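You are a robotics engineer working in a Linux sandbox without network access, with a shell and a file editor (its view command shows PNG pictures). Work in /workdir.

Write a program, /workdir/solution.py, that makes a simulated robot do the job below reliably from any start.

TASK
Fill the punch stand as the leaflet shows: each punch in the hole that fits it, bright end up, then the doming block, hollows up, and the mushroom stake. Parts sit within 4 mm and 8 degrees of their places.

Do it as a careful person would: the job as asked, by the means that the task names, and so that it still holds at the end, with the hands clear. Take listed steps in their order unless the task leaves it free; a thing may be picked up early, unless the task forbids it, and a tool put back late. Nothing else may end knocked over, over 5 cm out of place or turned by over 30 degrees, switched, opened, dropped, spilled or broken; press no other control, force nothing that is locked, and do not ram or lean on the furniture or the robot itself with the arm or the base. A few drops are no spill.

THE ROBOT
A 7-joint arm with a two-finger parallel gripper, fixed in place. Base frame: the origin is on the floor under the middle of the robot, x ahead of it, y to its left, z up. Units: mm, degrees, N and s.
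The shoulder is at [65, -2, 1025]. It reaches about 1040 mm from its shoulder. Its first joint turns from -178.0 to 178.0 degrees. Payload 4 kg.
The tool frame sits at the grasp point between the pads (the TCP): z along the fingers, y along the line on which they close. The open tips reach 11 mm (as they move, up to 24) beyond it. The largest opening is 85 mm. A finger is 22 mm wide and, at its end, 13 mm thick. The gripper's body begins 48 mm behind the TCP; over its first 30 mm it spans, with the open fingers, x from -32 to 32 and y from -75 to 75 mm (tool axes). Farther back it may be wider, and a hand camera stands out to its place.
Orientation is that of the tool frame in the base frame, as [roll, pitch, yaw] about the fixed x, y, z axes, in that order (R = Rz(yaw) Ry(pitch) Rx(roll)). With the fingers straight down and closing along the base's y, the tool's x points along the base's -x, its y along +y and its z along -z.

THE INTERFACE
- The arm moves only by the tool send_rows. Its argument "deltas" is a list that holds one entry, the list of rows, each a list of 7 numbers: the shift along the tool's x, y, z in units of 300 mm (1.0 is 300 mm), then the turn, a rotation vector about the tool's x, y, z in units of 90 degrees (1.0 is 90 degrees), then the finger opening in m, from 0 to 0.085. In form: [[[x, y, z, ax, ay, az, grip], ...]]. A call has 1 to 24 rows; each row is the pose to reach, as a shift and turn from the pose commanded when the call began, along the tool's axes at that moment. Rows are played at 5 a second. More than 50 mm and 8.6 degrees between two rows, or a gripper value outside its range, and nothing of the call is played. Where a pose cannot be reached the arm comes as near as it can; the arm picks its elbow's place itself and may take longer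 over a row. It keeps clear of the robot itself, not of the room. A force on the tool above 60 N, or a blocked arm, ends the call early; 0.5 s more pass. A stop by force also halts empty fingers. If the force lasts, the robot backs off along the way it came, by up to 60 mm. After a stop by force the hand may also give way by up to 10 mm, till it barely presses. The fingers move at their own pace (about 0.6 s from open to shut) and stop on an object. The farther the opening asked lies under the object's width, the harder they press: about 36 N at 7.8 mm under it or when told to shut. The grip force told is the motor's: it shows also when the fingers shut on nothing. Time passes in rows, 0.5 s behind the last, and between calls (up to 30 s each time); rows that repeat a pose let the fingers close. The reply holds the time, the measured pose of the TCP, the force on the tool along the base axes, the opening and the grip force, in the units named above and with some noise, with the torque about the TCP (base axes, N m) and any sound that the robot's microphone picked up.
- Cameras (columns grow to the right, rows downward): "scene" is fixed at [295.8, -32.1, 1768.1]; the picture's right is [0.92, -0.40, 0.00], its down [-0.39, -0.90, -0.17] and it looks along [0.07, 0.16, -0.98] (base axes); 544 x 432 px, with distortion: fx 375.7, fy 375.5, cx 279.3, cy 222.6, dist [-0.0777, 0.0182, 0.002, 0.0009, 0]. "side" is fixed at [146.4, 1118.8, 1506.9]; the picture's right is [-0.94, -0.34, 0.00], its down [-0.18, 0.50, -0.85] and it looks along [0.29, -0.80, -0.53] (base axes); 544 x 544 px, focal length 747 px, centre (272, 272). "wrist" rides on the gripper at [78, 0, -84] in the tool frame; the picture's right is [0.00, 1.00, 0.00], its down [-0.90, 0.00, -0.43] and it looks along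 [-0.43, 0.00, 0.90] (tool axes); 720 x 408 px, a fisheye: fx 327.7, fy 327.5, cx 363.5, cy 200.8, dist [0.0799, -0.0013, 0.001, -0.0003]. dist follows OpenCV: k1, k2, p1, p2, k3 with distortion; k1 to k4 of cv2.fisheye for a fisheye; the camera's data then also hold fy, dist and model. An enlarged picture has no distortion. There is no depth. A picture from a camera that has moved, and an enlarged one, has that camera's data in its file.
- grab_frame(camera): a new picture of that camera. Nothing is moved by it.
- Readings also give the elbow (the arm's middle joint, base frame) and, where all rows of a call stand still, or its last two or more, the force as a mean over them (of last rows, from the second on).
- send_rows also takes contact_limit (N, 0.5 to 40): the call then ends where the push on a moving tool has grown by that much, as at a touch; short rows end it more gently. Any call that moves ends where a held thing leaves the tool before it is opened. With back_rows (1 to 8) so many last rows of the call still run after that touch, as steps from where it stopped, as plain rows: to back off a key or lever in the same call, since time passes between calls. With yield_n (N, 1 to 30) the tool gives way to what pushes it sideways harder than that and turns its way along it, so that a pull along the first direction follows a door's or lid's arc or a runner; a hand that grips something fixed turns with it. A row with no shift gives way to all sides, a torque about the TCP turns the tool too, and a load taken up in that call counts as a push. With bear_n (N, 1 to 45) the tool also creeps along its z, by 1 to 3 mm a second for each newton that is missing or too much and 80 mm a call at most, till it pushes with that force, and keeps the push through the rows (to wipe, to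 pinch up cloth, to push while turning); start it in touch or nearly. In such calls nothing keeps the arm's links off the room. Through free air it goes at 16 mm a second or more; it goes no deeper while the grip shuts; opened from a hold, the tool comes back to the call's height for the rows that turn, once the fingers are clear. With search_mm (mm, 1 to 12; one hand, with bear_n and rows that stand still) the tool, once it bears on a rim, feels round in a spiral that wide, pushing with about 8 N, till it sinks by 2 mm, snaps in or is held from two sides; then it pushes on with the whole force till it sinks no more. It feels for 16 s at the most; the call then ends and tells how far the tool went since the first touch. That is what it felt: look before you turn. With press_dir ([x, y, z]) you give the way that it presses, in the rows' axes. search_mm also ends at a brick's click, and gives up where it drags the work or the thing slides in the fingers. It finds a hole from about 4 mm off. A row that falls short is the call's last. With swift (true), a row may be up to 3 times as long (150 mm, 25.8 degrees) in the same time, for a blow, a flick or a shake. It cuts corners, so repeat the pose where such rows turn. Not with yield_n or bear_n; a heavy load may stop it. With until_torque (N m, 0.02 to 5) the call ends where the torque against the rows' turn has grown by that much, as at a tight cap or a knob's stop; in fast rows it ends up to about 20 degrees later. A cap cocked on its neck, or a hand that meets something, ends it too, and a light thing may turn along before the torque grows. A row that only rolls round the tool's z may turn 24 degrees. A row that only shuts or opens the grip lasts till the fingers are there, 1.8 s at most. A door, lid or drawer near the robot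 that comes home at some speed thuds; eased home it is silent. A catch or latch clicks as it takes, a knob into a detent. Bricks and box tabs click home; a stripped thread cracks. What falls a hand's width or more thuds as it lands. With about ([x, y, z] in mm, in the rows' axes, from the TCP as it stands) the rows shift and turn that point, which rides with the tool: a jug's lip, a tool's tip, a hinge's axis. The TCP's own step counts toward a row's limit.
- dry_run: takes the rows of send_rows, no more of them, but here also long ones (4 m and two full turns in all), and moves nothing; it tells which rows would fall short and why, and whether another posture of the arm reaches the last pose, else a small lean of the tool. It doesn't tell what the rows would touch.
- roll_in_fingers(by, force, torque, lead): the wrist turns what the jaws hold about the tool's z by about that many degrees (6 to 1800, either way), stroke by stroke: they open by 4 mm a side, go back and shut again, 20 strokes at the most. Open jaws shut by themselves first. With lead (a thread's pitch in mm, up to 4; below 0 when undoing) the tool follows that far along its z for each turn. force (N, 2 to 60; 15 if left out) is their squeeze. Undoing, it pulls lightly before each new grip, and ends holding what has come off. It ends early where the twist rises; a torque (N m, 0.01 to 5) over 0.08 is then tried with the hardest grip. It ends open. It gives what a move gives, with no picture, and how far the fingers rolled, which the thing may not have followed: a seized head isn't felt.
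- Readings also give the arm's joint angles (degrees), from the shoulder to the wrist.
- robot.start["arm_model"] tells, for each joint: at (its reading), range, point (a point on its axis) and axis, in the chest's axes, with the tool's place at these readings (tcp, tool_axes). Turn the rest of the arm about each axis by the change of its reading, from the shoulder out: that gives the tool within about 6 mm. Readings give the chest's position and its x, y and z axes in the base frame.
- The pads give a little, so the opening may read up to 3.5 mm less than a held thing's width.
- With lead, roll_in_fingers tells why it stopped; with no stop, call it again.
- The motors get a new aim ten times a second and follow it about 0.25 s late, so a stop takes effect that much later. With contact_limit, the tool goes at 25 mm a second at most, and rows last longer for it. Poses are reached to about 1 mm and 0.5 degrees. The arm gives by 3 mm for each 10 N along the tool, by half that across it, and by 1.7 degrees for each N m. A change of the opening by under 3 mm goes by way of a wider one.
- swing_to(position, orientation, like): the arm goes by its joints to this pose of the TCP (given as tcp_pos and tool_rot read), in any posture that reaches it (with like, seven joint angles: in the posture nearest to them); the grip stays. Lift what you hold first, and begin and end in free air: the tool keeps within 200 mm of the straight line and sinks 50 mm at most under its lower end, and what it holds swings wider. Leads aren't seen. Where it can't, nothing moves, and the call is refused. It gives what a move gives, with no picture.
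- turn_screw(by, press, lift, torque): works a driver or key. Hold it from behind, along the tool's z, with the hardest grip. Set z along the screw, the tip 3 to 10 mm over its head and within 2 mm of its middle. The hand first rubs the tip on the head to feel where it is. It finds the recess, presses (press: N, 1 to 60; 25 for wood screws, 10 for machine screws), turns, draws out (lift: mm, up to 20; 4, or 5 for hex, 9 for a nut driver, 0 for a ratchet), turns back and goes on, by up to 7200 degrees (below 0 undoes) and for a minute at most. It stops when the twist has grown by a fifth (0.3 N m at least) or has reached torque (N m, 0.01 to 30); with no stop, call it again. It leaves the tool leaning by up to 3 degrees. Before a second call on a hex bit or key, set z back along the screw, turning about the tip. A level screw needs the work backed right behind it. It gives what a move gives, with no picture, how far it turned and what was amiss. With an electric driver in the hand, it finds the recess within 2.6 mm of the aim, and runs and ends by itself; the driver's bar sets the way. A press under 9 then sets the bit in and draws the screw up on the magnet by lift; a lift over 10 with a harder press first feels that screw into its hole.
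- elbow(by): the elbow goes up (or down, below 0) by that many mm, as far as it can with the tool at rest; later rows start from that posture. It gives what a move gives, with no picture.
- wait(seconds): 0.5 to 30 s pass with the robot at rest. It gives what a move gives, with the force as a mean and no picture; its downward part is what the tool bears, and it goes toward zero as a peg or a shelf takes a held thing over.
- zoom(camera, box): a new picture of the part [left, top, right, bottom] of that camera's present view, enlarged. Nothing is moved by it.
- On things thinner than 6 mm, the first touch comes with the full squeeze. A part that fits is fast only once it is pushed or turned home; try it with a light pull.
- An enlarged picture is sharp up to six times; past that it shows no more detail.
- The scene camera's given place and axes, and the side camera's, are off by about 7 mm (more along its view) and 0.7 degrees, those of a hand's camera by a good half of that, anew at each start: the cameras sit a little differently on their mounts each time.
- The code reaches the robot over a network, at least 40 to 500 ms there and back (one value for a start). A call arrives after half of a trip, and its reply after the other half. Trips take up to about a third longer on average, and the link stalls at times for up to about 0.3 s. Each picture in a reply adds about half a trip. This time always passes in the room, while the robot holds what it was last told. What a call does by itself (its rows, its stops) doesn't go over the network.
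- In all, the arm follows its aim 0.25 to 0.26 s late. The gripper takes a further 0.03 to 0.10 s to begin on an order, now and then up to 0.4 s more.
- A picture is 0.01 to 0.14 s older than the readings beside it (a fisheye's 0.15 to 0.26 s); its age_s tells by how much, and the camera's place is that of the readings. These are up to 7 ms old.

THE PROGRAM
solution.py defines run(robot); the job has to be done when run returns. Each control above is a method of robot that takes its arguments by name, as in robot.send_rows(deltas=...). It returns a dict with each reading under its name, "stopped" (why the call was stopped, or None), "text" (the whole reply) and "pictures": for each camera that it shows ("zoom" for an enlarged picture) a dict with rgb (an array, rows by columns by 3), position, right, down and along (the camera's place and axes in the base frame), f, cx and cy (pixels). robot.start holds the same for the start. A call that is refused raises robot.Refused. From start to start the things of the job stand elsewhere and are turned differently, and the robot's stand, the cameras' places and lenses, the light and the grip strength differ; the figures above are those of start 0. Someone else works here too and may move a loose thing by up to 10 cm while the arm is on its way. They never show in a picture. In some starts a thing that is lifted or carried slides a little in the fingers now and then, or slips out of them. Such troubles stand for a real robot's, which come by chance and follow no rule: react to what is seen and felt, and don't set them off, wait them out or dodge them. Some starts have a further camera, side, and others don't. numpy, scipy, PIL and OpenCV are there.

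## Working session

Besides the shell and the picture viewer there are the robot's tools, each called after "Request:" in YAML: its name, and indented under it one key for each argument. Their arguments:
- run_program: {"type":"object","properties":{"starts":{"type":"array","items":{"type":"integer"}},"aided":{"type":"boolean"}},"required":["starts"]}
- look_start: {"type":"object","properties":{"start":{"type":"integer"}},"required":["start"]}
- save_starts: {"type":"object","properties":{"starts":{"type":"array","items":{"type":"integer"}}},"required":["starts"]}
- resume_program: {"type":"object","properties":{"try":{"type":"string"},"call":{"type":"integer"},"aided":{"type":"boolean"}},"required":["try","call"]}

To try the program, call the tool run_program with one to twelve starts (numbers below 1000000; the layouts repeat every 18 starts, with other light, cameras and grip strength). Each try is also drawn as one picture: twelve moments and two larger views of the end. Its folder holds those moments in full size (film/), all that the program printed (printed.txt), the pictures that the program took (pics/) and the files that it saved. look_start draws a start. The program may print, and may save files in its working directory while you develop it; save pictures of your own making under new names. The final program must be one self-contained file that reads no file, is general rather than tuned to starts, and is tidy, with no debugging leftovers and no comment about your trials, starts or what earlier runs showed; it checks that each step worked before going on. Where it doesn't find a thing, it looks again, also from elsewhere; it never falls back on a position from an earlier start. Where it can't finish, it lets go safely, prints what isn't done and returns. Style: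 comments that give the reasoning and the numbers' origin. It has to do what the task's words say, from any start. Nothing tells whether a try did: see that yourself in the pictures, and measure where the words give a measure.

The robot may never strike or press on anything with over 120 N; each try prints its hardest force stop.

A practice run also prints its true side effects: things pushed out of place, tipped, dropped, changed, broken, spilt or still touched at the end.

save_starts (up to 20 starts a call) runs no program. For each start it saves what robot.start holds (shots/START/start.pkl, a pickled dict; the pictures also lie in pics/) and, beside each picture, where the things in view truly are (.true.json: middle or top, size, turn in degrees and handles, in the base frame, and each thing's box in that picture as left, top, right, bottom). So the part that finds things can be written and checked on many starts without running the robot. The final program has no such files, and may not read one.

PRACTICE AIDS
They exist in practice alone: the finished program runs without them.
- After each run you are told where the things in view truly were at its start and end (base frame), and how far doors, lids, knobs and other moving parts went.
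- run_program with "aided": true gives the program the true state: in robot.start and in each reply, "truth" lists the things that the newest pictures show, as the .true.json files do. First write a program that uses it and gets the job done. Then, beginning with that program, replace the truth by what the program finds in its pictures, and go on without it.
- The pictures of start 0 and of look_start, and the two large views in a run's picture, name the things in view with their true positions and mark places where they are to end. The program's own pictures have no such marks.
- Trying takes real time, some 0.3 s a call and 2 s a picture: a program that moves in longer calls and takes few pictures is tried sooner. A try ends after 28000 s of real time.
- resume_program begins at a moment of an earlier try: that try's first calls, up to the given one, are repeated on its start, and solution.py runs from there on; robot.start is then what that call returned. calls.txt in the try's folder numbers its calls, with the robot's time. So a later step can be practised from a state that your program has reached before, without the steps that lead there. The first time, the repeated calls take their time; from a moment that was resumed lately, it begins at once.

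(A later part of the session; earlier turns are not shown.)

```bash
cd /workdir; cat src/e_motion.py src/f_sight.py
```

```text
# ---------------------------------------------------------------- moving

TOUCH = 10.0    # N that count as a touch: far over the readings' noise, and less than shifts a part in the fingers


class Arm:
    """The robot's controls in terms of poses.  Moves start from the measured pose, which cancels the arm's sag."""

    def __init__(self, robot, planner):
        self.robot, self.planner, self.reading = robot, planner, robot.start
        self.opening = FULL_OPENING     # as last asked for
        self.part = self.grasp = None   # what is in the fingers, and how

    @property
    def pose(self):
        return pose_of(self.reading)

    @property
    def posture(self):
        return np.array(self.reading['joint angles'], float)

    @property
    def width(self):
        return self.reading['gripper_width']

    def call(self, control, **arguments):
        """Run one control and keep track of the held part; gives why it stopped early, if it did."""
        try:
            self.reading = getattr(self.robot, control)(**arguments)
        except self.robot.Refused as refusal:
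            raise Refusal(f'{control} was refused ({refusal})') from refusal
        if self.part is not None:
            self.part.pose = self.pose @ inv(self.grasp.pose)
            if self.width < self.grasp.width / 3:
                self.part = None
                raise Slip('it slipped out of the fingers')
        return self.reading['stopped']

    def move(self, goal, step=5.0, rest=1, limit=TOUCH, **options):
        """Go straight to the pose, `step` mm a row, unless something is touched; then stay for `rest` rows."""
        offset, swivel = difference(self.pose, goal)
        count = int(np.clip(np.ceil(max(norm(offset) / step, norm(swivel) / 3)), 1, 24 - rest))
        shares = [k / count for k in range(1, count + 1)] + [1] * rest
        rows = [[*map(float, offset * s / 300), *map(float, swivel * s / 90), self.opening / 1000] for s in shares]
        if limit:
            options['contact_limit'] = limit
        return self.call('send_rows', deltas=[rows], **options)

    def is_at(self, goal, distance, angle):
        offset, swivel = difference(self.pose, goal)
        return norm(offset) < distance and norm(swivel) < angle

    def settle(self, goal, tolerance=0.7):
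        """Reach a pose in free air.  The joints stick a little, so one move is only good to about 1 mm."""
        for _ in range(4):
            if self.is_at(goal, tolerance, 0.6):
                return
            if self.move(goal) and not self.is_at(goal, 3, 2):
                break
        if not self.is_at(goal, tolerance + 1.3, 2):
            raise Setback('the hand is kept from where it should go')

    def grip(self, opening):
        """Set the fingers, and give them time to get there."""
        self.opening, self.part = float(min(opening, FULL_OPENING)), None
        self.move(self.pose, rest=2, limit=None)

    def travel(self, end):
        """Swing to a posture by a free route; where the robot refuses a stretch of it, by a higher one."""
        points = self.planner.hand(max(self.opening, self.width))
        if self.part is not None:
            points = np.vstack([points, carry(inv(self.grasp.pose), self.part.points)])
        obstacles = self.planner.obstacles(self.part)
        for rise in (0, 0, 30, 60, 90):
            route = self.planner.route(self.posture, end, points, obstacles, self.part is not None, rise)
            if route is None:
                break
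            try:
                for posture in route:
                    self.swing(posture)
                return
            except Refusal:
                # That happens near the arm's singular postures; a short straight move gets it off the spot.
                self.move(shift(z=30) @ self.pose)
        raise Setback('there is no free way for the arm')

    def swing(self, posture, halvings=3):
        """Go to a posture by the joints.  Where the robot finds no way for the whole stretch, it may for its halves."""
        pose = self.planner.arm.pose(posture)
        angles = Rotation.from_matrix(pose[:3, :3]).as_euler('xyz', degrees=True)
        try:
            if self.call('swing_to', position=pose[:3, 3].tolist(), orientation=angles.tolist(), like=posture.tolist()):
                raise Setback('the arm was stopped on its way')
        except Refusal:
            if not halvings:
                raise
            self.swing((self.posture + posture) / 2, halvings - 1)
            self.swing(posture, halvings - 1)


# ---------------------------------------------------------------- pictures

# A fitted pose.  `quality` is the mean strength, 0 to 1, of the edges found on the shape's
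# lines; `score` adds them up, so that of two shapes the one that explains more edges wins;
# `support` is the sum of the strengths in the view that has least of them, `ends` their sum on
# the lines across the shape's length; `count` is the number of points in sight.
Match = namedtuple('Match', 'score quality support ends count pose mount')


class View:
    """An enlarged picture, which has no distortion, and the camera's pose."""

    def __init__(self, picture, mount=np.eye(4)):
        self.told = shift(*picture['position'])
        self.told[:3, :3] = Rotation.from_matrix(np.c_[picture['right'], picture['down'], picture['along']]).as_matrix()
        self.camera = self.told @ mount
        self.focal, self.centre = picture['f'], np.array([picture['cx'], picture['cy']])
        self.image = cv2.GaussianBlur(picture['rgb'].astype(np.float32), (0, 0), 0.8)
        self.visible = np.pad(np.ones(np.subtract(self.image.shape[:2], 8), np.float32), 4)
        # Ratios of colours hardly change between light and shade.
        red, green, blue = cv2.split(np.log(cv2.GaussianBlur(self.image, (0, 0), 1.2) + 8))
        self.redness, self.yellowness = red - green, green - blue

    def hide(self, solids):
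        """Mark what lies behind these convex point sets."""
        for points in solids:
            hull = cv2.convexHull(self.project(points).astype(np.int32))
            cv2.fillConvexPoly(self.visible, hull, 0)
            cv2.polylines(self.visible, [hull], True, 0, 7)

    def project(self, points):
        local = (points - self.camera[:3, 3]) @ self.camera[:3, :3]
        return self.centre + self.focal * local[..., :2] / np.maximum(local[..., 2:], 10)

    def sample(self, image, pixels):
        """The image's values at an array of rows of pixels; 0 outside it."""
        return cv2.remap(image, pixels.astype(np.float32), None, cv2.INTER_LINEAR)

    def sees(self, points):
        return self.sample(self.visible, self.project(points)[None])[0] > 0.5

    def contour(self, shape, pose, spacing=1.5):
        """Points of the shape's outline and marks that show here, and their normals in the picture."""
        hulls, points, normals = [], [np.empty((0, 3))], [np.empty((0, 2))]
        for solid in shape.solids:
            pixels = self.project(carry(pose, solid))
            order = cv2.convexHull(pixels.astype(np.float32), returnPoints=False)[:, 0]
            sides = np.roll(pixels[order], -1, 0) - pixels[order]
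            lengths = np.maximum(norm(sides, axis=1), 1e-6)
            hulls.append((solid[order], pixels[order], lengths, sides[:, ::-1] * [1, -1] / lengths[:, None]))
        step = spacing * self.focal / norm(pose[:3, 3] - self.camera[:3, 3])
        for hull in hulls:
            corners, _, lengths, outward = hull
            ends = np.cumsum(lengths)
            places = np.arange(step / 2, min(ends[-1], 500 * step), step)
            i = np.searchsorted(ends, places)
            back = ((ends[i] - places) / lengths[i])[:, None]
            along = back * corners[i] + (1 - back) * np.roll(corners, -1, 0)[i]
            beyond = self.project(carry(pose, along)) + 1.5 * outward[i]
            free = np.ones(len(i), bool)
            for other in hulls:
                if other is not hull:
                    free &= (beyond @ other[3].T - (other[1] * other[3]).sum(1)).max(1) > 0
            points.append(along[free])
            normals.append(outward[i][free])
        for line, facing in shape.marks:
            ray = self.camera[:3, 3] - carry(pose, line[0])
            if ray @ pose[:3, :3] @ facing > 0.2 * norm(ray):
                tangents = np.gradient(self.project(carry(pose, line)), axis=0)
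                points.append(line)
                normals.append(tangents[:, ::-1] * [1, -1] / np.maximum(norm(tangents, axis=1), 1e-6)[:, None])
        return np.vstack(points), np.vstack(normals)

    def edges(self, pixels, normals, reach):
        """How many pixels along each normal the best edge within `reach` lies, and its strength."""
        steps = np.arange(-np.ceil(reach) - 2, np.ceil(reach) + 2.1, 0.5)
        across = pixels[:, None] + steps[:, None] * normals[:, None]
        tangents = normals[:, None, ::-1] * [1, -1]
        profiles = sum(self.sample(self.image, across + k * tangents) for k in (-2, 0, 2)) / 3
        slope = 2 * norm(gaussian_filter1d(profiles, 1.6, axis=1, order=1), axis=2)
        # A step counts against the brightness around it; grain and wood figure stay near 0.02.
        contrast = slope / (profiles.mean(2) + 50)
        peaks = (slope >= np.roll(slope, 1, 1)) & (slope > np.roll(slope, -1, 1)) & (np.abs(steps) <= reach)
        strength = peaks * contrast ** 2 / (contrast ** 2 + 0.035 ** 2)
        best = np.clip((strength * contrast ** 0.25 * np.exp(-(steps / reach) ** 2 / 2)).argmax(1), 1, len(steps) - 2)
        rows = np.arange(len(best))
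        left, middle, right = (slope[rows, best + k] for k in (-1, 0, 1))
        finer = 0.25 * (left - right) / np.minimum(left - 2 * middle + right, -1e-6)
        return steps[best] + np.clip(finer, -0.5, 0.5), strength[rows, best]

    def measure(self, shape, pose, reach, screens):
        """For each visible point of the contour: the point, the direction in which it would have to move,
        both in the camera's frame, how many mm its edge lies that way, and the edge's strength."""
        points, normals = self.contour(shape, pose)
        points = carry(pose, points)
        keep = self.sees(points) if len(points) else np.zeros(0, bool)
        if screens is not None and keep.any():
            keep &= ~screens.hides(points, self.camera[:3, 3])
        if not keep.any():
            return np.empty((0, 3)), np.empty((0, 3)), np.empty(0), np.empty(0)
        points, normals = points[keep], normals[keep]
        local = carry(inv(self.camera), points)
        scale = np.maximum(local[:, 2], 10) / self.focal
        offset, strength = self.edges(self.project(points), normals, np.clip(reach / np.median(scale), 1.5, 60))
        return local, np.c_[normals, -(normals * local[:, :2]).sum(1) / local[:, 2]], offset * scale, strength

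    def from_above(self, image, middle, extent, cell):
        """The image as a map of the level plane through `middle`; x grows with the column, y with the row."""
        ticks = np.arange(-extent, extent, cell)
        places = middle + np.stack([*np.meshgrid(ticks, ticks), np.zeros((len(ticks), len(ticks)))], 2)
        return self.sample(image * self.visible, self.project(places)), places


def fit(shape, pose, views, reach, leeway, screens=None, frame=None, calibrate=False):
    """Move the shape onto the edges in the views, which are sought ever nearer, from `reach` mm down.

    `leeway` is how far it is likely to be off, along and about the axes of `frame`.  `screens`
    are the obstacles that may hide some of it.  With `calibrate`, the camera's mount is fitted too.
    """
    frame = pose @ shift(z=shape.length / 2) if frame is None else frame
    start, change, mount = inv(frame) @ pose, np.zeros(12), np.eye(4)
    prior = 1 / np.square([*leeway, *np.array([5, 5, 5, 0.7, 0.7, 0.7]) * (1 if calibrate else 1e-5)])
    for radius in np.geomspace(reach, 0.7, int(np.log(reach) * 2) + 4):
        rows, offsets, strengths = [], [], []
        for view in views:
            local, push, offset, strength = view.measure(shape, pose, radius, screens)
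            to_frame = inv(frame) @ view.camera
            way = push @ to_frame[:3, :3].T
            rows.append(np.c_[way, np.radians(np.cross(carry(to_frame, local) - change[:3], way)),
                              -push, -np.radians(np.cross(local, push))])
            offsets.append(offset)
            strengths.append(strength)
        rows, offsets, strengths = (np.concatenate(v) for v in (rows, offsets, strengths))
        step = np.zeros(12)
        for scale in radius * np.array([1, 0.5, 0.3, 0.3]):
            # Neighbouring points share their errors, so each counts as good to 0.7 mm only.
            weights = strengths / (1 + ((offsets - rows @ step) / scale) ** 2) / 0.7 ** 2
            weighted = rows.T * weights
            step = np.linalg.solve(weighted @ rows + np.diag(prior), weighted @ offsets - prior * change)
        change += step
        pose = frame @ shift(*change[:3]) @ turn(*change[3:6]) @ start
        if calibrate:
            mount = shift(*change[6:9]) @ turn(*change[9:])
            for view in views:
                view.camera = view.told @ mount
    found = [view.measure(shape, pose, 0.55, screens) for view in views]
    strengths = np.concatenate([one[3] for one in found])
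    # Edges across a flat punch count threefold: its long ones would also match a rail, or itself end for end.
    ways = np.vstack([one[1] @ view.camera[:3, :3].T for one, view in zip(found, views)])
    across = (ways @ pose[:3, 2] / norm(ways, axis=1)) ** 2
    weights = 1 + 2 * isinstance(shape, FlatPunch) * across
    quality = weights @ strengths / max(weights.sum(), 30)
    support = min(one[3].sum() for one in found)
    return Match(weights @ (strengths - 0.4), quality, support, across @ strengths, len(strengths), pose, mount)


def matches(chart, places, outlines, border, count, spread=6):
    """Where, and how turned, convex outlines best cover high values of the chart, with low ones on a border round them.

    Gives up to `count` of (contrast, place, turns); the turns are those that fit about equally well.
    """
    cell = places[0, 1, 0] - places[0, 0, 0]
    half = int((max(norm(o[:, :2], axis=1).max() for o in outlines) + border) / cell) + 2
    angles, scores = np.arange(0, 360, spread), []
    for angle in angles:
        inside = np.zeros((2 * half + 1, 2 * half + 1), np.uint8)
        for outline in outlines:
            corners = (carry(turn(z=angle), outline)[:, :2] / cell + half) * 16
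            cv2.fillConvexPoly(inside, cv2.convexHull(corners.astype(np.int32)), 1, shift=4)
        around = (cv2.distanceTransform(1 - inside, cv2.DIST_L2, 3) < border / cell) & (inside == 0)
        kernel = inside / inside.sum() - around / around.sum()
        scores.append(cv2.filter2D(chart, -1, kernel.astype(np.float32), borderType=cv2.BORDER_CONSTANT))
    scores, found = np.array(scores), []
    best = scores.max(0)
    for _ in range(count):
        at = np.unravel_index(best.argmax(), best.shape)
        by_angle = scores[:, at[0], at[1]]
        quarters = (by_angle.argmax() + np.arange(4) * len(angles) // 4) % len(angles)
        found.append((best[at], places[at], angles[quarters[by_angle[quarters] >= min(best[at] * 0.7, best[at])]]))
        best[norm(places - places[at], axis=2) < 4 * border] = -1
    return found
```

```bash
cd /workdir; cat src/g_eyes.py
```

```text
# ---------------------------------------------------------------- finding things

# Qualities.  The right shape in the right place has 0.8 to 0.9 and a wrong one under 0.65; but bright steel
# that mirrors the wood round it has weak edges, so less is asked of a part that is just where it is expected.
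GOOD_FIT, FAIR_FIT = 0.7, 0.58


class Eyes:
    """Takes the pictures, and keeps the planner's places of things up to date."""

    def __init__(self, arm, planner):
        self.arm, self.planner = arm, planner
        self.mount = np.eye(4)      # the wrist camera's true pose in the frame that it is said to have
        self.plain = 0.0            # yellowness of mat and wood; steel has 0.2 less, brass 0.5 more
        holes = [part.hole for part in planner.parts]
        slots = [centred(*hole[2:], 0) + [*hole[:2], 0] for hole in holes if len(hole) == 4]
        bores = [ring(hole[2] / 2, 0, 20) + [*hole[:2], 0] for hole in holes if len(hole) == 3]
        self.stand = Fixture([centred(*STAND_SIZE[:2], 0)] + slots, bores)
        self.board = Fixture([centred(*MAT_SIZE, 0)] + [oblong(a[0], b[0], a[1], b[1], b[2]) for a, b in RAILS])
        face = carry(turn(y=LEAFLET_LEAN - 90) @ shift(LEAFLET_SIZE[0] / 2), centred(*LEAFLET_SIZE, 0))
        self.leaflet = Fixture([], [np.linspace(a, b, 100) for a, b in zip(face, np.roll(face, 1, 0))])

    def picture(self, camera, box):
        return self.arm.robot.zoom(camera=camera, box=[int(edge) for edge in box])['pictures']['zoom']

    def snap(self, target, radius):
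        """A wrist picture of what lies within `radius` of the target, from where the arm rests."""
        self.arm.call('wait', seconds=0.5)      # a picture is up to 0.26 s old
        lens, tool = self.arm.robot.start['pictures']['wrist'], self.arm.pose
        ray = carry(inv(tool @ CAMERA), target)
        # In a fisheye picture, distances from the centre go with the angle from its axis.
        angle = np.arccos(ray[2] / norm(ray))
        middle = [lens['cx'], lens['cy']] + lens['f'] * ray[:2] / norm(ray) / np.sinc(angle / np.pi)
        half, size = lens['f'] * np.arctan(radius / norm(ray)), lens['rgb'].shape[1::-1]
        middle = np.clip(middle, 20, np.subtract(size, 20))
        view = View(self.picture('wrist', np.clip([*middle - half, *middle + half], 0, size * 2)), self.mount)
        view.hide(carry(tool, np.vstack(solid)) for solid in finger_solids(self.arm.width))
        view.target, view.radius = target, radius
        return view

    def look(self, target, radius, tilt=0, yaws=None, earlier=None):
        self.arm.travel(self.planner.vantage(target, 200 + 0.75 * radius, tilt, yaws, self.arm.posture, earlier))
        if self.arm.part is None and self.arm.opening < FULL_OPENING:
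            self.arm.grip(FULL_OPENING)
        return self.snap(target, radius)

    # ---- the board and the stand

    def glimpse_board(self):
        """The board's rough pose from the scene camera: a green oblong, its x away from the robot."""
        height, width = self.arm.robot.start['pictures']['scene']['rgb'].shape[:2]
        view = View(self.picture('scene', (0, 0, width, height)))
        green = np.clip(-view.redness / 0.35 - 0.3, 0, 1)
        chart, places = view.from_above(green, np.array([200, 0, BOARD_TOP]), 1100, 8)
        # The template is the mat without the stand's footprint.
        mat = [oblong(-179, 179, 120, 364, 0), oblong(-179, 179, -364, -120, 0),
               oblong(-179, -115, -120, 120, 0), oblong(65, 179, -120, 120, 0)]
        _, place, angles = matches(chart, places, mat, 30, 1, 3)[0]
        board = shift(*place) @ turn(z=angles[0])
        return board if board[:3, 0] @ (place - self.planner.arm.shoulder) > 0 else board @ turn(z=180)

    def find_stand(self):
        """The stand's pose, and the wide view that shows it: an oblong of wood on the green, with its holes."""
        board = self.planner.board
        for x, y, tilt in ((0, 0, 0), (0, 0, 20), (-80, 220, 0), (-80, -220, 0), (-120, 0, 0)):
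            view = self.look(carry(board, np.array([x, y, 15])), 240, tilt)
            chart, places = view.from_above(np.clip(view.redness / 0.4, -0.5, 0.5), view.target + [0, 0, 30], 320, 4)
            fits = [fit(self.stand, shift(*place) @ turn(z=angle), [view], 12, (20, 20, 10, 0.05, 0.05, 5))
                    for _, place, angles in matches(chart, places, [centred(*STAND_SIZE[:2], 0)], 20, 2, 3)
                    for angle in angles]
            best = max(fits, key=lambda match: match.score)
            if best.quality > FAIR_FIT and best.support > 150:
                return best.pose, view
        raise Setback('the stand cannot be found')

    def survey_bench(self, swivel):
        """Find the stand and the board, and fit the camera's mount; gives the wide views that were taken.

        The near views are taken from three sides of the stand, turned on by `swivel`.
        """
        planner, self.mount = self.planner, np.eye(4)
        planner.board = self.glimpse_board()
        planner.stand, first = self.find_stand()
        self.plain = np.median(first.from_above(first.yellowness, planner.stand[:3, 3], 80, 2)[0])
        # Views from several sides tell the camera's offset, those from far apart how it is turned.
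        yaw = heading(planner.stand[:3, 0]) + swivel
        near = [self.look(planner.stand[:3, 3], 150, 30, [yaw + way]) for way in (90, 0, -90)]
        wide = [self.look(carry(planner.stand, np.array([25, y, -30])), 240) for y in (-240, 240)] + [first]
        match = fit(self.stand, planner.stand, near + wide, 30, (10, 10, 10, 0.05, 0.05, 3), calibrate=True)
        # The arm's poses are good to about 1 mm, so a view may be off by that much; twice that is a fault.
        for view in near:
            alone = fit(self.stand, match.pose, [view], 3, (2, 2, 2, 0.1, 0.1, 0.3))
            if alone.quality < FAIR_FIT or norm(difference(match.pose, alone.pose)[0]) > 2:
                raise Setback('the views of the stand do not agree')
        self.mount, planner.stand = match.mount, match.pose
        # The stand belongs 25 before the board's middle; if it has been moved, the scene camera's guess is nearer.
        under = planner.stand @ shift(25, 0, -STAND_SIZE[2])
        glimpsed = shift(*planner.board[:2, 3], under[2, 3]) @ turn(z=heading(planner.board[:3, 0]))
        planner.board = max((fit(self.board, guess, wide, reach, (reach, reach, 0.01, 0.01, 0.01, 2))
                             for guess, reach in ((under, 2.5), (glimpsed, 20))), key=lambda match: match.score).pose
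        return wide

    def stand_has_moved(self, view):
        """Whether enough of the stand should show in this view, but its edges are not there."""
        match = fit(self.stand, self.planner.stand, [view], 2, (1, 1, 0.1, 0.01, 0.01, 0.3), self.planner.screens())
        return match.count >= 30 and match.quality < 0.45

    def follow_stand(self):
        """Find the stand anew; what is seated in it has moved with it."""
        old, (pose, view) = self.planner.stand, self.find_stand()
        views = [view, self.look(pose[:3, 3], 150, 30)]
        seated = [part for part in self.planner.parts if self.planner.is_seated(part)]
        self.planner.stand = fit(self.stand, pose, views, 4, (5, 5, 0.5, 0.05, 0.05, 2)).pose
        for part in seated:
            part.pose = self.planner.stand @ inv(old) @ part.pose

    def measure_leaflet(self):
        """Fit the leaflet's outline once, so that the hand may work next to it; gives whether that is done now."""
        planner, board = self.planner, self.planner.board
        if planner.leaflet is not None:
            return False
        # It is expected some 30 behind the board and within 100 of its middle; one view goes to each end.
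        ends = carry(board, np.array([[240, -210, 20], [240, 210, 20]]))
        guesses = [board @ shift(215, y, -BOARD_SIZE[2]) for y in range(-100, 101, 20)]
        screens = Obstacles(planner.racks() + planner.loose())
        with suppress(*MISHAPS):
            views = [self.look(end, 160, 30, [heading(board[:3, 0])]) for end in ends]
            fits = [fit(self.leaflet, guess, views, 20, (20, 20, 0.01, 0.01, 0.01, 4), screens) for guess in guesses]
            best = max(fits, key=lambda match: match.score)
            if best.quality > GOOD_FIT and best.support > 20:
                planner.leaflet = best.pose
        return planner.leaflet is not None

    # ---- loose parts

    def metal(self, part, view):
        """How much each pixel looks like the part; brass may also glare as white as steel."""
        steel = np.clip((self.plain - view.yellowness) / 0.15 - 0.3, 0, 1)
        brass = np.clip((view.yellowness - self.plain) / 0.25 - 0.5, 0, 1)
        return (steel if part.colour == 'steel' else np.maximum(brass, 0.7 * steel)).astype(np.float32)

    def candidates(self, part, view, count, ways=None):
        """(contrast, pose) for what looks like the part from above, lying on the board, stand, table or a rack."""
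        found, board = [], self.planner.board
        # Each level: its top, its size, and whether the part is sought on it or round it.
        levels = [(board, BOARD_SIZE, 1), (self.planner.stand, STAND_SIZE, 1),
                  (board @ shift(z=-BOARD_SIZE[2]), BOARD_SIZE, -1)]
        levels += [(board @ shift(x, y, NOTCH_HEIGHT), RACK_SIZE, 1) for x, y in RACKS if isinstance(part, Punch)]
        extent, cell = 1.4 * view.radius, view.radius / 80
        # Floor and paper are as grey as steel, but a disc of 70 fits into them, counting what is out of sight.
        disc = cv2.getStructuringElement(cv2.MORPH_ELLIPSE, (int(35 / cell) * 2 + 1,) * 2)
        for lying, (level, size, side) in product(part.lying[:ways], levels):
            lying = lying @ shift(z=-part.length / 2)
            outlines = [carry(lying, solid) for solid in part.solids]
            # Seen from above, the outline lies at the mean height of the part's outer third.
            heights, spans = np.vstack(outlines)[:, 2], norm(np.vstack(outlines)[:, :2], axis=1)
            waist = heights[spans > spans.max() * 2 / 3].mean()
            middle = np.array([*view.target[:2], level[2, 3] + waist - heights.min()])
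            chart, places = view.from_above(self.metal(part, view), middle, extent, cell)
            unseen = 1 - view.from_above(1, middle, extent, cell)[0]
            chart -= np.minimum(chart, cv2.morphologyEx(chart + unseen, cv2.MORPH_OPEN, disc))
            chart *= side * (np.abs(carry(inv(level), places)[..., :2]) - np.divide(size[:2], 2)).max(2) < 30
            if chart.max() > 0.5:
                found += [(contrast, shift(*place) @ shift(z=-waist) @ turn(z=angle) @ lying)
                          for contrast, place, angles in matches(chart, places, outlines, 6, count)
                          for angle in angles if contrast > 0.2]
        return found

    def triangulate(self, part, pose, views):
        """Slide a candidate along the first view's ray, and tip it, until it covers metal in all views."""
        middle = part.middle(pose)
        ray = views[0].camera[:3, 3] - middle
        tips = (0, -7, 7, -14, 14, -22, 22, -30, 30, -40, 40) if isinstance(part, Punch) else (0,)
        tipped = [shift(*middle) @ turn(*np.cross(pose[:3, 2], [0, 0, tip])) @ shift(*-middle) @ pose @ shift(z=along)
                  for tip in tips for along in ((0, -5, 5) if abs(tip) > 20 else (0,))]
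        poses = np.array([shift(*ray * rise / ray[2]) @ one for one in tipped for rise in range(-18, 55, 3)])
        scores = 0
        for view in views:
            points, normals = view.contour(part, pose, 3)
            outward = normals @ view.camera[:3, :2].T @ pose[:3, :3]
            metal = self.metal(part, view) * view.visible
            for offset in (-2, 2):
                probes = (points + offset * outward) @ poses[:, :3, :3].transpose(0, 2, 1) + poses[:, None, :3, 3]
                scores = scores - offset * view.sample(metal, view.project(probes)).mean(1)
        return poses[scores.argmax()]

    def sightings(self, part, views):
        """Fits of the part that are good enough to be true."""
        screens, found = self.planner.screens(part), []
        for guess, reach in product(self.planner.likely_poses(part), (1.5, 4)):
            if views[0].sees(part.middle(guess)[None])[0]:
                match = fit(part, guess, views, reach, [reach] * 6, screens)
                # Where the pictures cannot tell two poses apart, the expected one wins.
                if match.quality > FAIR_FIT and part.is_near(match.pose, guess, 3.5, 5):
                    found.append(match._replace(score=match.score + 15))
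                elif match.quality > GOOD_FIT:
                    found.append(match)
        others = []
        if not any(match.quality > 0.78 and match.support > 20 for match in found):
            others = [fit(part, guess, views, reach, (5, 5, 5, 6, 6, 9), screens)
                      for _, pose in self.candidates(part, views[0], 3)
                      for guess in (pose, self.triangulate(part, pose, views)) for reach in (4, 8)]
        # The best fits may still have it end for end, or a quarter turn off.
        others += [fit(part, pose, views, reach, (3, 3, 3, 3, 3, 3), screens)
                   for match in sorted(found + others, key=lambda match: -match.score)[:2]
                   for pose in part.look_alikes(match.pose) + [match.pose] for reach in (1.5, 3)]
        # One edge of some other thing can pass for a part that is sunk into it.
        found += [m for m in others if m.quality > GOOD_FIT and screens.distance(part.middle(m.pose)[None]) > 0]
        return [match for match in found if match.score > 35]

    def recognise(self, pairs, wanted):
        """Find those of the wanted parts that the pairs of views show, and set their places; the best fits go first."""
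        planner, found = self.planner, []
        fits = [(match, part) for views in pairs for part in wanted for match in self.sightings(part, views)]
        for match, part in sorted(fits, key=lambda pair: -pair[0].score):
            taken = [p.middle(p.pose) for p in planner.parts if p in found or p.sure and p is not part]
            if part not in found and all(norm(part.middle(match.pose) - place) > 10 for place in taken):
                part.pose = part.upright(match.pose)
                # Outside its hole, it is only sure if both views show it well; a whole punch scores over 100.
                # The bench has many long edges, so a lying punch must show its ends too, or half of their 24 points.
                is_strip = isinstance(part, Punch) and abs(match.pose[2, 2]) < 0.7 and match.ends < 12
                is_clear = match.support > 20 and match.score > 65 and not is_strip
                part.sure = is_clear or planner.is_seat(part, match.pose)
                found.append(part)
        return found

    def pair(self, target, radius, yaws=None):
        """Views of a place from above and from the side."""
        above = self.look(target, radius)
        return [above, self.look(target, radius, 35, yaws, above.camera[:3, 3])]

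    def inspect(self, target, wanted, radius, yaws=None):
        """Look at a place; gives the wanted parts that are there."""
        return self.recognise([self.pair(target, radius, yaws)], wanted)

    def search(self, part, target, radius):
        """Look for the part at one place, and for all others whose places are in doubt."""
        if carry(inv(self.planner.board), target)[0] > BOARD_SIZE[0] / 2:
            self.measure_leaflet()
        if part in self.inspect(target, [other for other in self.planner.parts if not other.sure], radius):
            # If it showed only at the edge of a view, or half hidden: go right over it, and look from its sides.
            for yaw in (90, -90):
                if not part.sure:
                    self.inspect(part.middle(part.pose), [part], 100, [heading(part.pose[:3, 2]) + yaw])

    def find(self, part, hints=()):
        """Look for the part at the hints, then where it was last, then all over the bench (twice at the most)."""
        board, part.sure = self.planner.board, False
        likely = list(hints) + ([] if part.pose is None else [part.middle(part.pose)]) or [board[:3, 3]]
        spots = [*product((-90, 100), range(-450, 451, 180)), *product((-240, 270), (-400, -220, 220, 400))]
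        everywhere = [carry(board, np.array([x, y, 0])) for x, y in spots if part.misses < 2]
        done = []
        for target in likely + sorted(everywhere, key=lambda place: norm(place[:2] - likely[0][:2])):
            if any(norm(target[:2] - place) < 50 for place in done):
                continue
            with suppress(*MISHAPS):    # a place that the arm cannot look at is passed over
                self.search(part, np.array([*target[:2], board[2, 3] + 25]), 140 if done else 120)
            if part.sure:
                return
            done.append(target[:2])
        part.misses += 1
        raise Setback('it cannot be found')

    def confirm(self, part, lenient=False):
        """Whether a picture from where the hand is shows the part as it is thought to lie.

        If `lenient`, a poor fit will do, and so will a part that is all but hidden by its neighbours.
        """
        view, screens = self.snap(part.middle(part.pose), 62), self.planner.screens(part)
        fits = [fit(part, part.pose, [view], reach, [reach / 2] * 6, screens) for reach in (1.5, 3)]
        slack = 1.6 if lenient else 1
        return lenient and fits[0].count < 20 or any(part.is_near(match.pose, part.pose, 2.5 * slack, 4 * slack)
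                                                     for match in fits if match.quality > GOOD_FIT / slack)

    def measure_grasp(self, view):
        """The grasp as it is now.  Between the pads a part can slide along the tool's x and z, and swing about y."""
        arm, part, tool, expected = self.arm, self.arm.part, self.arm.pose, self.arm.part.pose
        pads, screens = tool @ shift(z=fingertip(arm.width) - 9), self.planner.screens(part)
        best = fit(part, expected, [view], 1.5, (1, 0.5, 1, 0.7, 1, 1), screens, pads)
        if best.quality < 0.8:
            # The hole's edges lie close behind the part, and may pass for its own.  In a second picture
            # from higher up the background has moved, while the part has stayed the same.
            arm.move(shift(z=18) @ tool)
            views = [view, self.snap(part.middle(part.pose), view.radius)]
            views[1].camera = tool @ inv(arm.pose) @ views[1].camera
            fits = [fit(part, expected, views, 1.5, (1, 0.5, 1, 0.7, 1, 1), screens, pads)]
            fits += [fit(part, pads @ shift(x, 0, z) @ turn(y=swing) @ inv(pads) @ expected, views, 4,
                         (3, 0.5, 3, 0.7, 5, 1.5), screens, pads)
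                     for x, z, swing in product((0, -5, 5), (0, -5, 5, 10), (0, -10, 10, -22, 22, -36, 36))]
            # Most likely it sits much as it was gripped: each mm and degree away from that has to be earned.
            best = max(fits, key=lambda m: m.score - min(30, 3 * part.departure(expected, m.pose).sum()))
        # Seen end on, a slim punch shows too little; it is then taken to sit as it was gripped.
        return arm.grasp._replace(pose=inv(best.pose) @ tool) if best.quality > FAIR_FIT else arm.grasp
```

```bash
cd /workdir; cat src/h_job.py; cat dev/trace.py dev/drops.py dev/p0.py dev/brief.sh
```

```text
# ---------------------------------------------------------------- the job

TRIES = 10      # carries for one part in one round; a plain one takes one or two


class Job:
    def __init__(self, robot):
        self.parts = parts_in_order()
        self.punches = [part for part in self.parts if isinstance(part, Punch)]
        self.planner = Planner(Kinematics(robot.start), self.parts)
        self.arm = Arm(robot, self.planner)
        self.eyes = Eyes(self.arm, self.planner)

    def survey(self, swivel):
        """Find the bench and all the parts, so that none of them is in the way unseen."""
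        planner, eyes = self.planner, self.eyes
        wide = eyes.survey_bench(swivel)
        yaw = heading(planner.board[:3, 0])
        # The punches are much alike, so both racks are seen before it is decided which one is which.
        pairs = [eyes.pair(carry(planner.board, np.array([x, y, 20])), 120, [yaw + 90, yaw - 90])
                 for x, y in RACKS[::-1]]
        for part, (x, y) in product(eyes.recognise(pairs, self.punches), RACKS):
            place = carry(inv(planner.board), part.middle(part.pose))
            if norm(place[:2] - [x, y]) < 90 and abs(part.pose[:3, 2] @ planner.board[:3, 0]) > 0.99:
                part.notch = shift(x, place[1], NOTCH_HEIGHT)
        for part in self.parts:
            if part.pose is None:
                seen = [pair for view in wide for pair in eyes.candidates(part, view, 2, 1)]
                seen.sort(key=lambda pair: -pair[0])
                hints = [part.middle(pose) for pose in planner.likely_poses(part)[3:] + [pose for _, pose in seen]]
                self.attempt(eyes.find, part, hints)

    def pick(self, part, leg):
        """Grip the part and lift it free."""
        arm, grasp = self.arm, leg.grasp
        pick = part.pose @ grasp.pose
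        arm.grip(grasp.width + GAP)
        arm.travel(leg.before)
        arm.settle(pick @ shift(z=-STAND_OFF), 2.5)
        # It may have been moved meanwhile.  After a failure it has been measured anew, and a poor view will do.
        if not self.eyes.confirm(part, any(part.failures.values())):
            raise Setback('it does not seem to lie as it did')
        arm.settle(pick @ shift(z=-22))
        arm.move(pick, step=4)
        if not arm.is_at(pick, 4, 3):
            raise Setback('the fingers met something')
        arm.grip(0)
        # The pads give by up to 3.5 mm.
        if not -3.5 < arm.width - grasp.width < 2.5:
            raise Setback('the fingers did not get hold of it')
        # The pads have centred the part between them; along them it stays as it lay.
        offset, swivel = difference(pick, arm.pose)
        arm.part, arm.grasp = part, grasp._replace(pose=grasp.pose @ shift(offset[0], 0, offset[2]) @ turn(y=swivel[1]))
        top = shift(z=self.planner.lift(part, part.pose)) @ arm.pose
        arm.move(top, limit=30)
        if not arm.is_at(top, 5, 3):
            arm.move(pick)
            arm.part = None
            raise Setback('it does not come free')

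    def aim(self, part, leg):
        """Bring the part over its goal and measure it in the fingers; gives the leg as it has to be now."""
        arm, planner, eyes = self.arm, self.planner, self.eyes
        followed = False
        for _ in range(5):
            arm.travel(leg.over)
            view = eyes.snap(part.middle(part.pose), 75)
            arm.grasp = eyes.measure_grasp(view)
            part.pose = arm.pose @ inv(arm.grasp.pose)
            if leg.seated and not followed and eyes.stand_has_moved(view):
                eyes.follow_stand()
                followed = True
            else:
                offset, swivel = difference(leg.grasp.pose, arm.grasp.pose)
                short = planner.shortfall(part, arm.grasp, leg.goal, leg.seated, planner.obstacles(part), True)
                if short is not None and norm(offset) < 8 and norm(swivel) < 6:
                    return leg._replace(short=short)
            leg = planner.plan(part, arm.posture, arm.grasp, leg.seated)
        raise Setback('it keeps shifting in the fingers')

    def lower(self, part, leg):
        """Lower the part by touch; gives whether it has gone far enough to be let go."""
        arm, place = self.arm, leg.goal @ self.arm.grasp.pose
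        hover = shift(z=self.planner.lift(part, leg.goal)) @ place
        # Heights of the TCP: with the part well inside its hole or notch, and standing on the rim.
        inside = place[2, 3] + max(part.depth / 2 if leg.seated else 1, leg.short) + 1.5
        rim = place[2, 3] + (part.depth if leg.seated else 0)
        arm.settle(hover)
        arm.move(shift(z=leg.short or -2) @ place, step=3, limit=8)
        if inside < arm.pose[2, 3] < rim + 8:
            arm.move(arm.pose, rest=3, limit=None, bear_n=9, search_mm=5, press_dir=(-arm.pose[2, :3]).tolist())
        # A rest need not be met exactly, as the part is looked at anew there.
        if arm.pose[2, 3] <= inside + (0 if leg.seated else 4):
            return True
        arm.move(shift(z=hover[2, 3] - arm.pose[2, 3]) @ arm.pose, limit=30)
        return False

    def put(self, part, leg):
        """Take the held part to its goal and let go; if it will not go in, lay it down for a new grip."""
        for attempt in range(5):
            leg = self.aim(part, leg)
            if self.lower(part, leg):
                self.let_go()
                part.pose = leg.goal
                part.sure = leg.seated and self.eyes.confirm(part)
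                return
            leg = self.planner.plan(part, self.arm.posture, self.arm.grasp, leg.seated and attempt < 2)
        raise Setback('it does not go down into its place')

    def let_go(self):
        """Open a little, and back out along the fingers."""
        arm = self.arm
        arm.grip(arm.opening or (arm.width if arm.part is None else arm.grasp.width) + GAP)
        arm.move(arm.pose @ shift(z=-STAND_OFF))

    def lay_down(self, part):
        self.put(part, self.planner.plan(part, self.arm.posture, self.arm.grasp, direct=False))

    def set_down(self, part):
        """The last resort with a held part: straight down until it touches something."""
        lowest = carry(part.pose, part.points)[:, 2].min()
        self.arm.move(shift(z=self.planner.board[2, 3] - 20 - lowest) @ self.arm.pose, limit=6)

    def recover(self, part):
        """After a setback: be rid of the part if it is still held, and get the hand into free air."""
        arm, top = self.arm, self.planner.board[2, 3]
        if arm.part is None or not self.attempt(self.lay_down, part):
            if arm.part is not None:
                self.attempt(self.set_down, part)
            self.let_go()
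        lowest = carry(arm.pose, self.planner.hand(arm.opening))[:, 2].min()
        if lowest < top + 70:
            arm.move(shift(z=top + 70 - lowest) @ arm.pose)

    def convey(self, part, leg):
        """Carry out one leg; if that goes wrong, gives hints where the part may be now."""
        source, part.sure, hints = part.pose, False, []
        try:
            self.pick(part, leg)
            self.put(part, leg)
            return hints
        except Slip as why:
            print(f'{part.name}: {why}')
            # It is likely to lie under the hand, or back where it came from.
            hints, part.pose = [part.middle(part.pose)], source
        except MISHAPS as why:
            print(f'{part.name}: {why}')
            part.failures[leg.grasp.family] += 1
        self.recover(part)
        return hints

    def make_room(self, part):
        """For a part that has fallen where the fingers cannot get at it: take away a neighbour that is in the way.

        First the leaflet is measured, as the room that was kept free for it may be all that is lacking.
        """
        if self.eyes.measure_leaflet():
            return
        for other in self.planner.blockers(part):
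            try:
                leg = self.planner.plan(other, self.arm.posture, direct=False)
            except Setback:
                continue
            self.eyes.find(other, self.convey(other, leg))
            part.sure = False
            return
        raise Setback('the arm cannot take it anywhere from where it is')

    def seat(self, part):
        """Carry the part, by way of rests if need be, until it is seen in its seat."""
        hints = []
        for _ in range(TRIES):
            if not part.sure:
                self.eyes.find(part, hints)
            if self.planner.is_seated(part):
                return
            try:
                leg = self.planner.plan(part, self.arm.posture)
            except Setback:
                self.make_room(part)
            else:
                hints = self.convey(part, leg)

    def check(self, parts):
        """Look over the stand once more: a later carry may have upset what was seated."""
        seated = [part for part in parts if self.planner.is_seated(part)]
        for part in seated:
            part.sure = False
        self.attempt(self.eyes.inspect, carry(self.planner.stand, np.array([0, 0, 25])), seated, 150)
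        # Where this overview leaves a doubt, a closer look decides.
        for part in seated:
            if not self.planner.is_seated(part):
                self.attempt(self.eyes.find, part)

    def attempt(self, step, subject, *arguments):
        """Run a step of the job; gives whether it worked, and prints why not."""
        try:
            step(subject, *arguments)
            return True
        except MISHAPS as why:
            print(f'{subject.name}: {why}' if isinstance(subject, Part) else why)
            return False

    def work(self):
        # A survey that fails is repeated from other sides.
        if not any(self.attempt(self.survey, swivel) for swivel in (0, 25, -25, 45)):
            return
        # The punches come first; the block and the stake only follow once those have been checked.
        for group in (self.punches, self.parts):
            for _ in range(3):
                for part in group:
                    # The leaflet's order holds: a part gets a fresh look and a second chance before the next one.
                    if not self.attempt(self.seat, part):
                        part.sure = False
                        self.attempt(self.seat, part)
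                self.check(group)
                if all(self.planner.is_seated(part) for part in group):
                    break


def run(robot):
    job = Job(robot)
    job.work()
    missing = [part.name for part in job.parts if not job.planner.is_seated(part)]
    print('Not in place: ' + ', '.join(missing) if missing else 'The stand is filled.')


# ---- development only: tracing
import pickle, time, traceback, functools
np.set_printoptions(precision=1, suppress=True, linewidth=200)
LOG = []; TRUTH = {}; JOB = []
OUT = open('trace.txt', 'w'); _print = print
def print(*a): _print(*a); _print(*a, file=OUT, flush=True)
def P(*a): _print('%6.1f' % JOB[0].arm.reading['t'], *a, file=OUT, flush=True)
def Q(*a): _print(*a, file=OUT, flush=True)
def wrap(cls, name):
    def deco(f):
        old = getattr(cls, name)
        setattr(cls, name, lambda self, *a, **k: f(old, self, *a, **k))
    return deco
def terr(p):
    t = TRUTH.get(p.name)
    return '' if t is None or p.pose is None else f"err {p.middle(p.pose) - t['centre']} tilt {t['tilt']} yaw {t['yaw']}"
def desc(p):
    B = JOB[0].planner.board
    if p.pose is None: return 'nowhere'
    return f"at {p.middle(p.pose)} board {carry(inv(B), p.middle(p.pose))} axis {B[:3,:3].T @ p.pose[:3,2]} sure {p.sure} {terr(p)}"
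@wrap(Job, '__init__')
def _(old, self, robot): old(self, robot); JOB.append(self)
@wrap(Eyes, 'picture')
def _(old, self, camera, box):
    r = self.arm.robot.zoom(camera=camera, box=[int(e) for e in box]); p = r['pictures']['zoom']
    for t in r.get('truth') or []: TRUTH[t['name']] = t
    q = dict(p); q['png'] = cv2.imencode('.jpg', q.pop('rgb'), [cv2.IMWRITE_JPEG_QUALITY, 97, cv2.IMWRITE_JPEG_SAMPLING_FACTOR, cv2.IMWRITE_JPEG_SAMPLING_FACTOR_444])[1]
    pl = self.planner; stack = [f.name for f in traceback.extract_stack() if f.name not in ('_', '<lambda>')]
    LOG.append(dict(tag=[n for n in stack if n not in ('snap', 'look', 'picture', 'pair')][-1], t=self.arm.reading['t'], pic=q, tool=self.arm.pose, width=self.arm.width, truth=r.get('truth'), poses=[x.pose for x in pl.parts],
        sure=[x.sure for x in pl.parts], notches=[x.notch for x in pl.parts], stand=pl.stand, board=pl.board, mount=self.mount, plain=self.plain, posture=self.arm.posture,
        k=pl.parts.index(self.arm.part) if self.arm.part else '', grasp=tuple(self.arm.grasp) if self.arm.part else None))
    return p
@wrap(Eyes, 'snap')
def _(old, self, target, radius):
    v = old(self, target, radius); LOG[-1].update(target=target, radius=radius); return v
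LAST = []
_fit = fit
def fit(shape, *a, **k):
    m = _fit(shape, *a, **k); LAST.append((shape, m)); return m
@wrap(Eyes, 'survey_bench')
def _(old, self, sw):
    LAST.clear()
    try: return old(self, sw)
    finally: P('bench', self.planner.stand[:3, 3] if self.planner.stand is not None else None, 'mount', *difference(np.eye(4), self.mount), 'q', [round(float(m.quality), 2) for s, m in LAST], 'board', *(difference(self.planner.stand, self.planner.board) if self.planner.stand is not None else ()))
@wrap(Eyes, 'recognise')
def _(old, self, views, wanted):
    LAST.clear(); t = time.process_time(); found = old(self, views, wanted)
    P('recognise #%d' % (len(LOG) - 2), views[-1][0].target, len(LAST), 'fits', round(time.process_time() - t), 's')
    for p in wanted:
        ms = sorted([m for s, m in LAST if s is p], key=lambda m: -m.score)
        if p in found or p.pose is not None: Q('         ', p.name[:12], [(round(m.score), round(float(m.quality), 2), round(m.support)) for m in ms[:2]], desc(p) if p in found else 'NOT FOUND')
    return found
@wrap(Eyes, 'confirm')
def _(old, self, part, *a):
    LAST.clear(); r = old(self, part, *a); m = LAST[-1][1]; h = shift(z=part.length / 2)
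    P('  confirm #%d' % (len(LOG) - 1), 'ok' if r else 'NO', round(float(m.quality), 2), round(m.score), *difference(part.pose @ h, m.pose @ h), terr(part)); return r
@wrap(Eyes, 'stand_has_moved')
def _(old, self, view):
    r = old(self, view); m = LAST[-1][1]; P('  stand', 'NO' if r else 'ok', round(float(m.quality), 2), m.count, difference(self.planner.stand, m.pose)[0]); return r
@wrap(Eyes, 'measure_grasp')
def _(old, self, view):
    LAST.clear(); n = len(LOG) - 1; g = old(self, view); part = self.arm.part; before = terr(part); keep = part.pose; part.pose = self.arm.pose @ inv(g.pose)
    P('  grasp #%d' % n, len(LAST), 'q0 %.2f q1 %.2f best %.2f' % (LAST[0][1].quality, LAST[:2][-1][1].quality, max(m.quality for s, m in LAST)), *difference(self.arm.grasp.pose, g.pose), 'w', self.arm.width, before[:22], '->', terr(part)); part.pose = keep
    return g
@wrap(Planner, 'plan')
def _(old, self, part, now, held=None, direct=True):
    t = time.process_time(); leg = old(self, part, now, held, direct); g = leg.grasp
    P('PLAN' if not held else 'REPLAN', part.name, 'seat' if leg.seated else 'REST', g.family, 'tip', (inv(turn(z=g.family[0])) @ g.pose @ shift(z=fingertip(g.width)))[[0, 2], 3], 'cost %.1f' % g.cost, 'short', leg.short, leg.before.round(), leg.over.round(), round(time.process_time() - t), 's')
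    return leg
@wrap(Arm, 'call')
def _(old, self, control, **k):
    t0 = self.reading['t']
    try: r = old(self, control, **k)
    except Setback as e:
        P('  !', type(e).__name__, control, e, 'since', t0, self.reading['tcp_pos'], self.posture.round(), np.round(k.get('like', [])), k.get('position', '')); raise
    if r or 'search_mm' in k: P('  stop', control, str(r)[:110], self.reading['tcp_pos'], 'F', self.reading['force'], self.reading['text'][-250:].replace('\n', ' | ') if 'search_mm' in k else '')
    if 'like' in k and np.abs(self.posture - k['like']).max() > 12: P('  posture off', self.posture.round(), np.round(k['like']))
    if 'sound' in self.reading['text']: P('  sound', [l for l in self.reading['text'].split('\n') if 'sound' in l])
    return r
@wrap(Job, 'pick')
def _(old, self, part, leg):
    old(self, part, leg); P('  lifted w', self.arm.width, 'of', leg.grasp.width, *difference(leg.grasp.pose, self.arm.grasp.pose))
@wrap(Job, 'lower')
def _(old, self, part, leg):
    r = old(self, part, leg); P('  lowered', r, 'short', leg.short, 'left', (part.pose - leg.goal)[:3, 3], 'F', self.arm.reading['force']); return r
_run = run
def run(robot):
    try: _run(robot)
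    except BaseException: print(traceback.format_exc())
    finally:
        job = JOB[0]
        try:
            job.eyes.picture('scene', (0, 0, 544, 432))
            for p in job.parts:
                t = TRUTH.get(p.name)
                if t: Q('FINAL', p.name, (np.array(t['centre']) - p.middle(p.seats(job.planner.stand)[0])), 'tilt', t['tilt'], 'yaw', round((t['yaw'] + 90 - heading(job.planner.stand[:3, 0]) + 180) % 360 - 180))
        except Exception as e: print(e)
        P('end, cpu', round(time.process_time())); pickle.dump(LOG, open('log.pkl', 'wb'))

# practice only: let parts fall at random moments of a carry, to exercise the recovery
DROPS={}; RG=[]
@wrap(Job,'__init__')
def _(old,self,robot):
    old(self,robot); R=np.random.default_rng(int(robot.start['pictures']['scene']['rgb'].sum())); RG.append(R)
    for k in [*R.choice(8,3,replace=False),8,9,9]: DROPS[self.parts[k].name]=DROPS.get(self.parts[k].name,0)+1
@wrap(Arm,'swing')
def _(old,self,posture,halvings=3):
    p=self.part
    if p is not None and DROPS.get(p.name,0)>0 and RG[0].random()<0.4:
        DROPS[p.name]-=1
        old(self,self.posture+(posture-self.posture)*RG[0].uniform(.1,1),halvings)
        P('INJECT',p.name,desc(p)[:90])
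        self.robot.send_rows(deltas=[[[0]*6+[min(self.width+7,85)/1000]]*3])
        self.call('send_rows',deltas=[[[0]*6+[0]]*4])
    return old(self,posture,halvings)
import pickle,time,sys,json,glob
for f in sorted(glob.glob('src/[a-h]_*.py')): exec(compile(open(f).read(),f,'exec'))
exec(open('dev/truth.py').read())
sys.path.insert(0,'dev'); from mont import mont
np.set_printoptions(precision=1,suppress=True,linewidth=170)
class FA: pass
def load(run): return pickle.load(open(f'runs/{run}/log.pkl','rb'))
def view_of(e):
    p=dict(e['pic']); p['rgb']=cv2.imdecode(p['png'],1); v=View(p,e['mount'])
    v.hide(carry(e['tool'],np.vstack(s)) for s in finger_solids(e['width']))
    v.target,v.radius=e['target'],e['radius']
    return v
def state(e,start=0):
    st=pickle.load(open(f'shots/{start%18}/start.pkl','rb'))
    parts=parts_in_order(); P=Planner(Kinematics(st),parts); P.stand,P.board=e['stand'],e['board']
    for p,a,b,c in zip(parts,e['poses'],e['sure'],e['notches']): p.pose,p.sure,p.notch=a,b,c
    arm=FA(); arm.pose=e['tool']; arm.width=e['width']; arm.posture=e['posture']; arm.part=None
    if e['k']!='': arm.part=parts[e['k']]; arm.grasp=Grasp(*e['grasp'])
    E=Eyes(arm,P); E.mount,E.plain=e['mount'],e['plain']
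    return parts,P,E
def draw(v,items,reach=0.55):
    im=np.ascontiguousarray(v.image[...,::-1].clip(0,255).astype(np.uint8))
    for shape,pose,*b in items:
        local,_,off,s=v.measure(shape,pose,reach,b[0] if b else None)
        for p,x in zip(v.project(carry(v.camera,local)),s):
            cv2.circle(im,(int(p[0]*16),int(p[1]*16)),24,(0,int(255*x),int(255*(1-x))),-1,cv2.LINE_AA,4)
    return im
for d in runs/$1*; do echo $d; cut -c1-${2:-170} $d/trace.txt | grep -v "^          \(tiny\|small\|medium\|big\|narrow\|wide\|slim\|broad\|doming\)\|FINAL\|stop send\|confirm.* ok\|lifted\|lowered True\|stand ok\|bench\|recognise\|grasp #"; done
```

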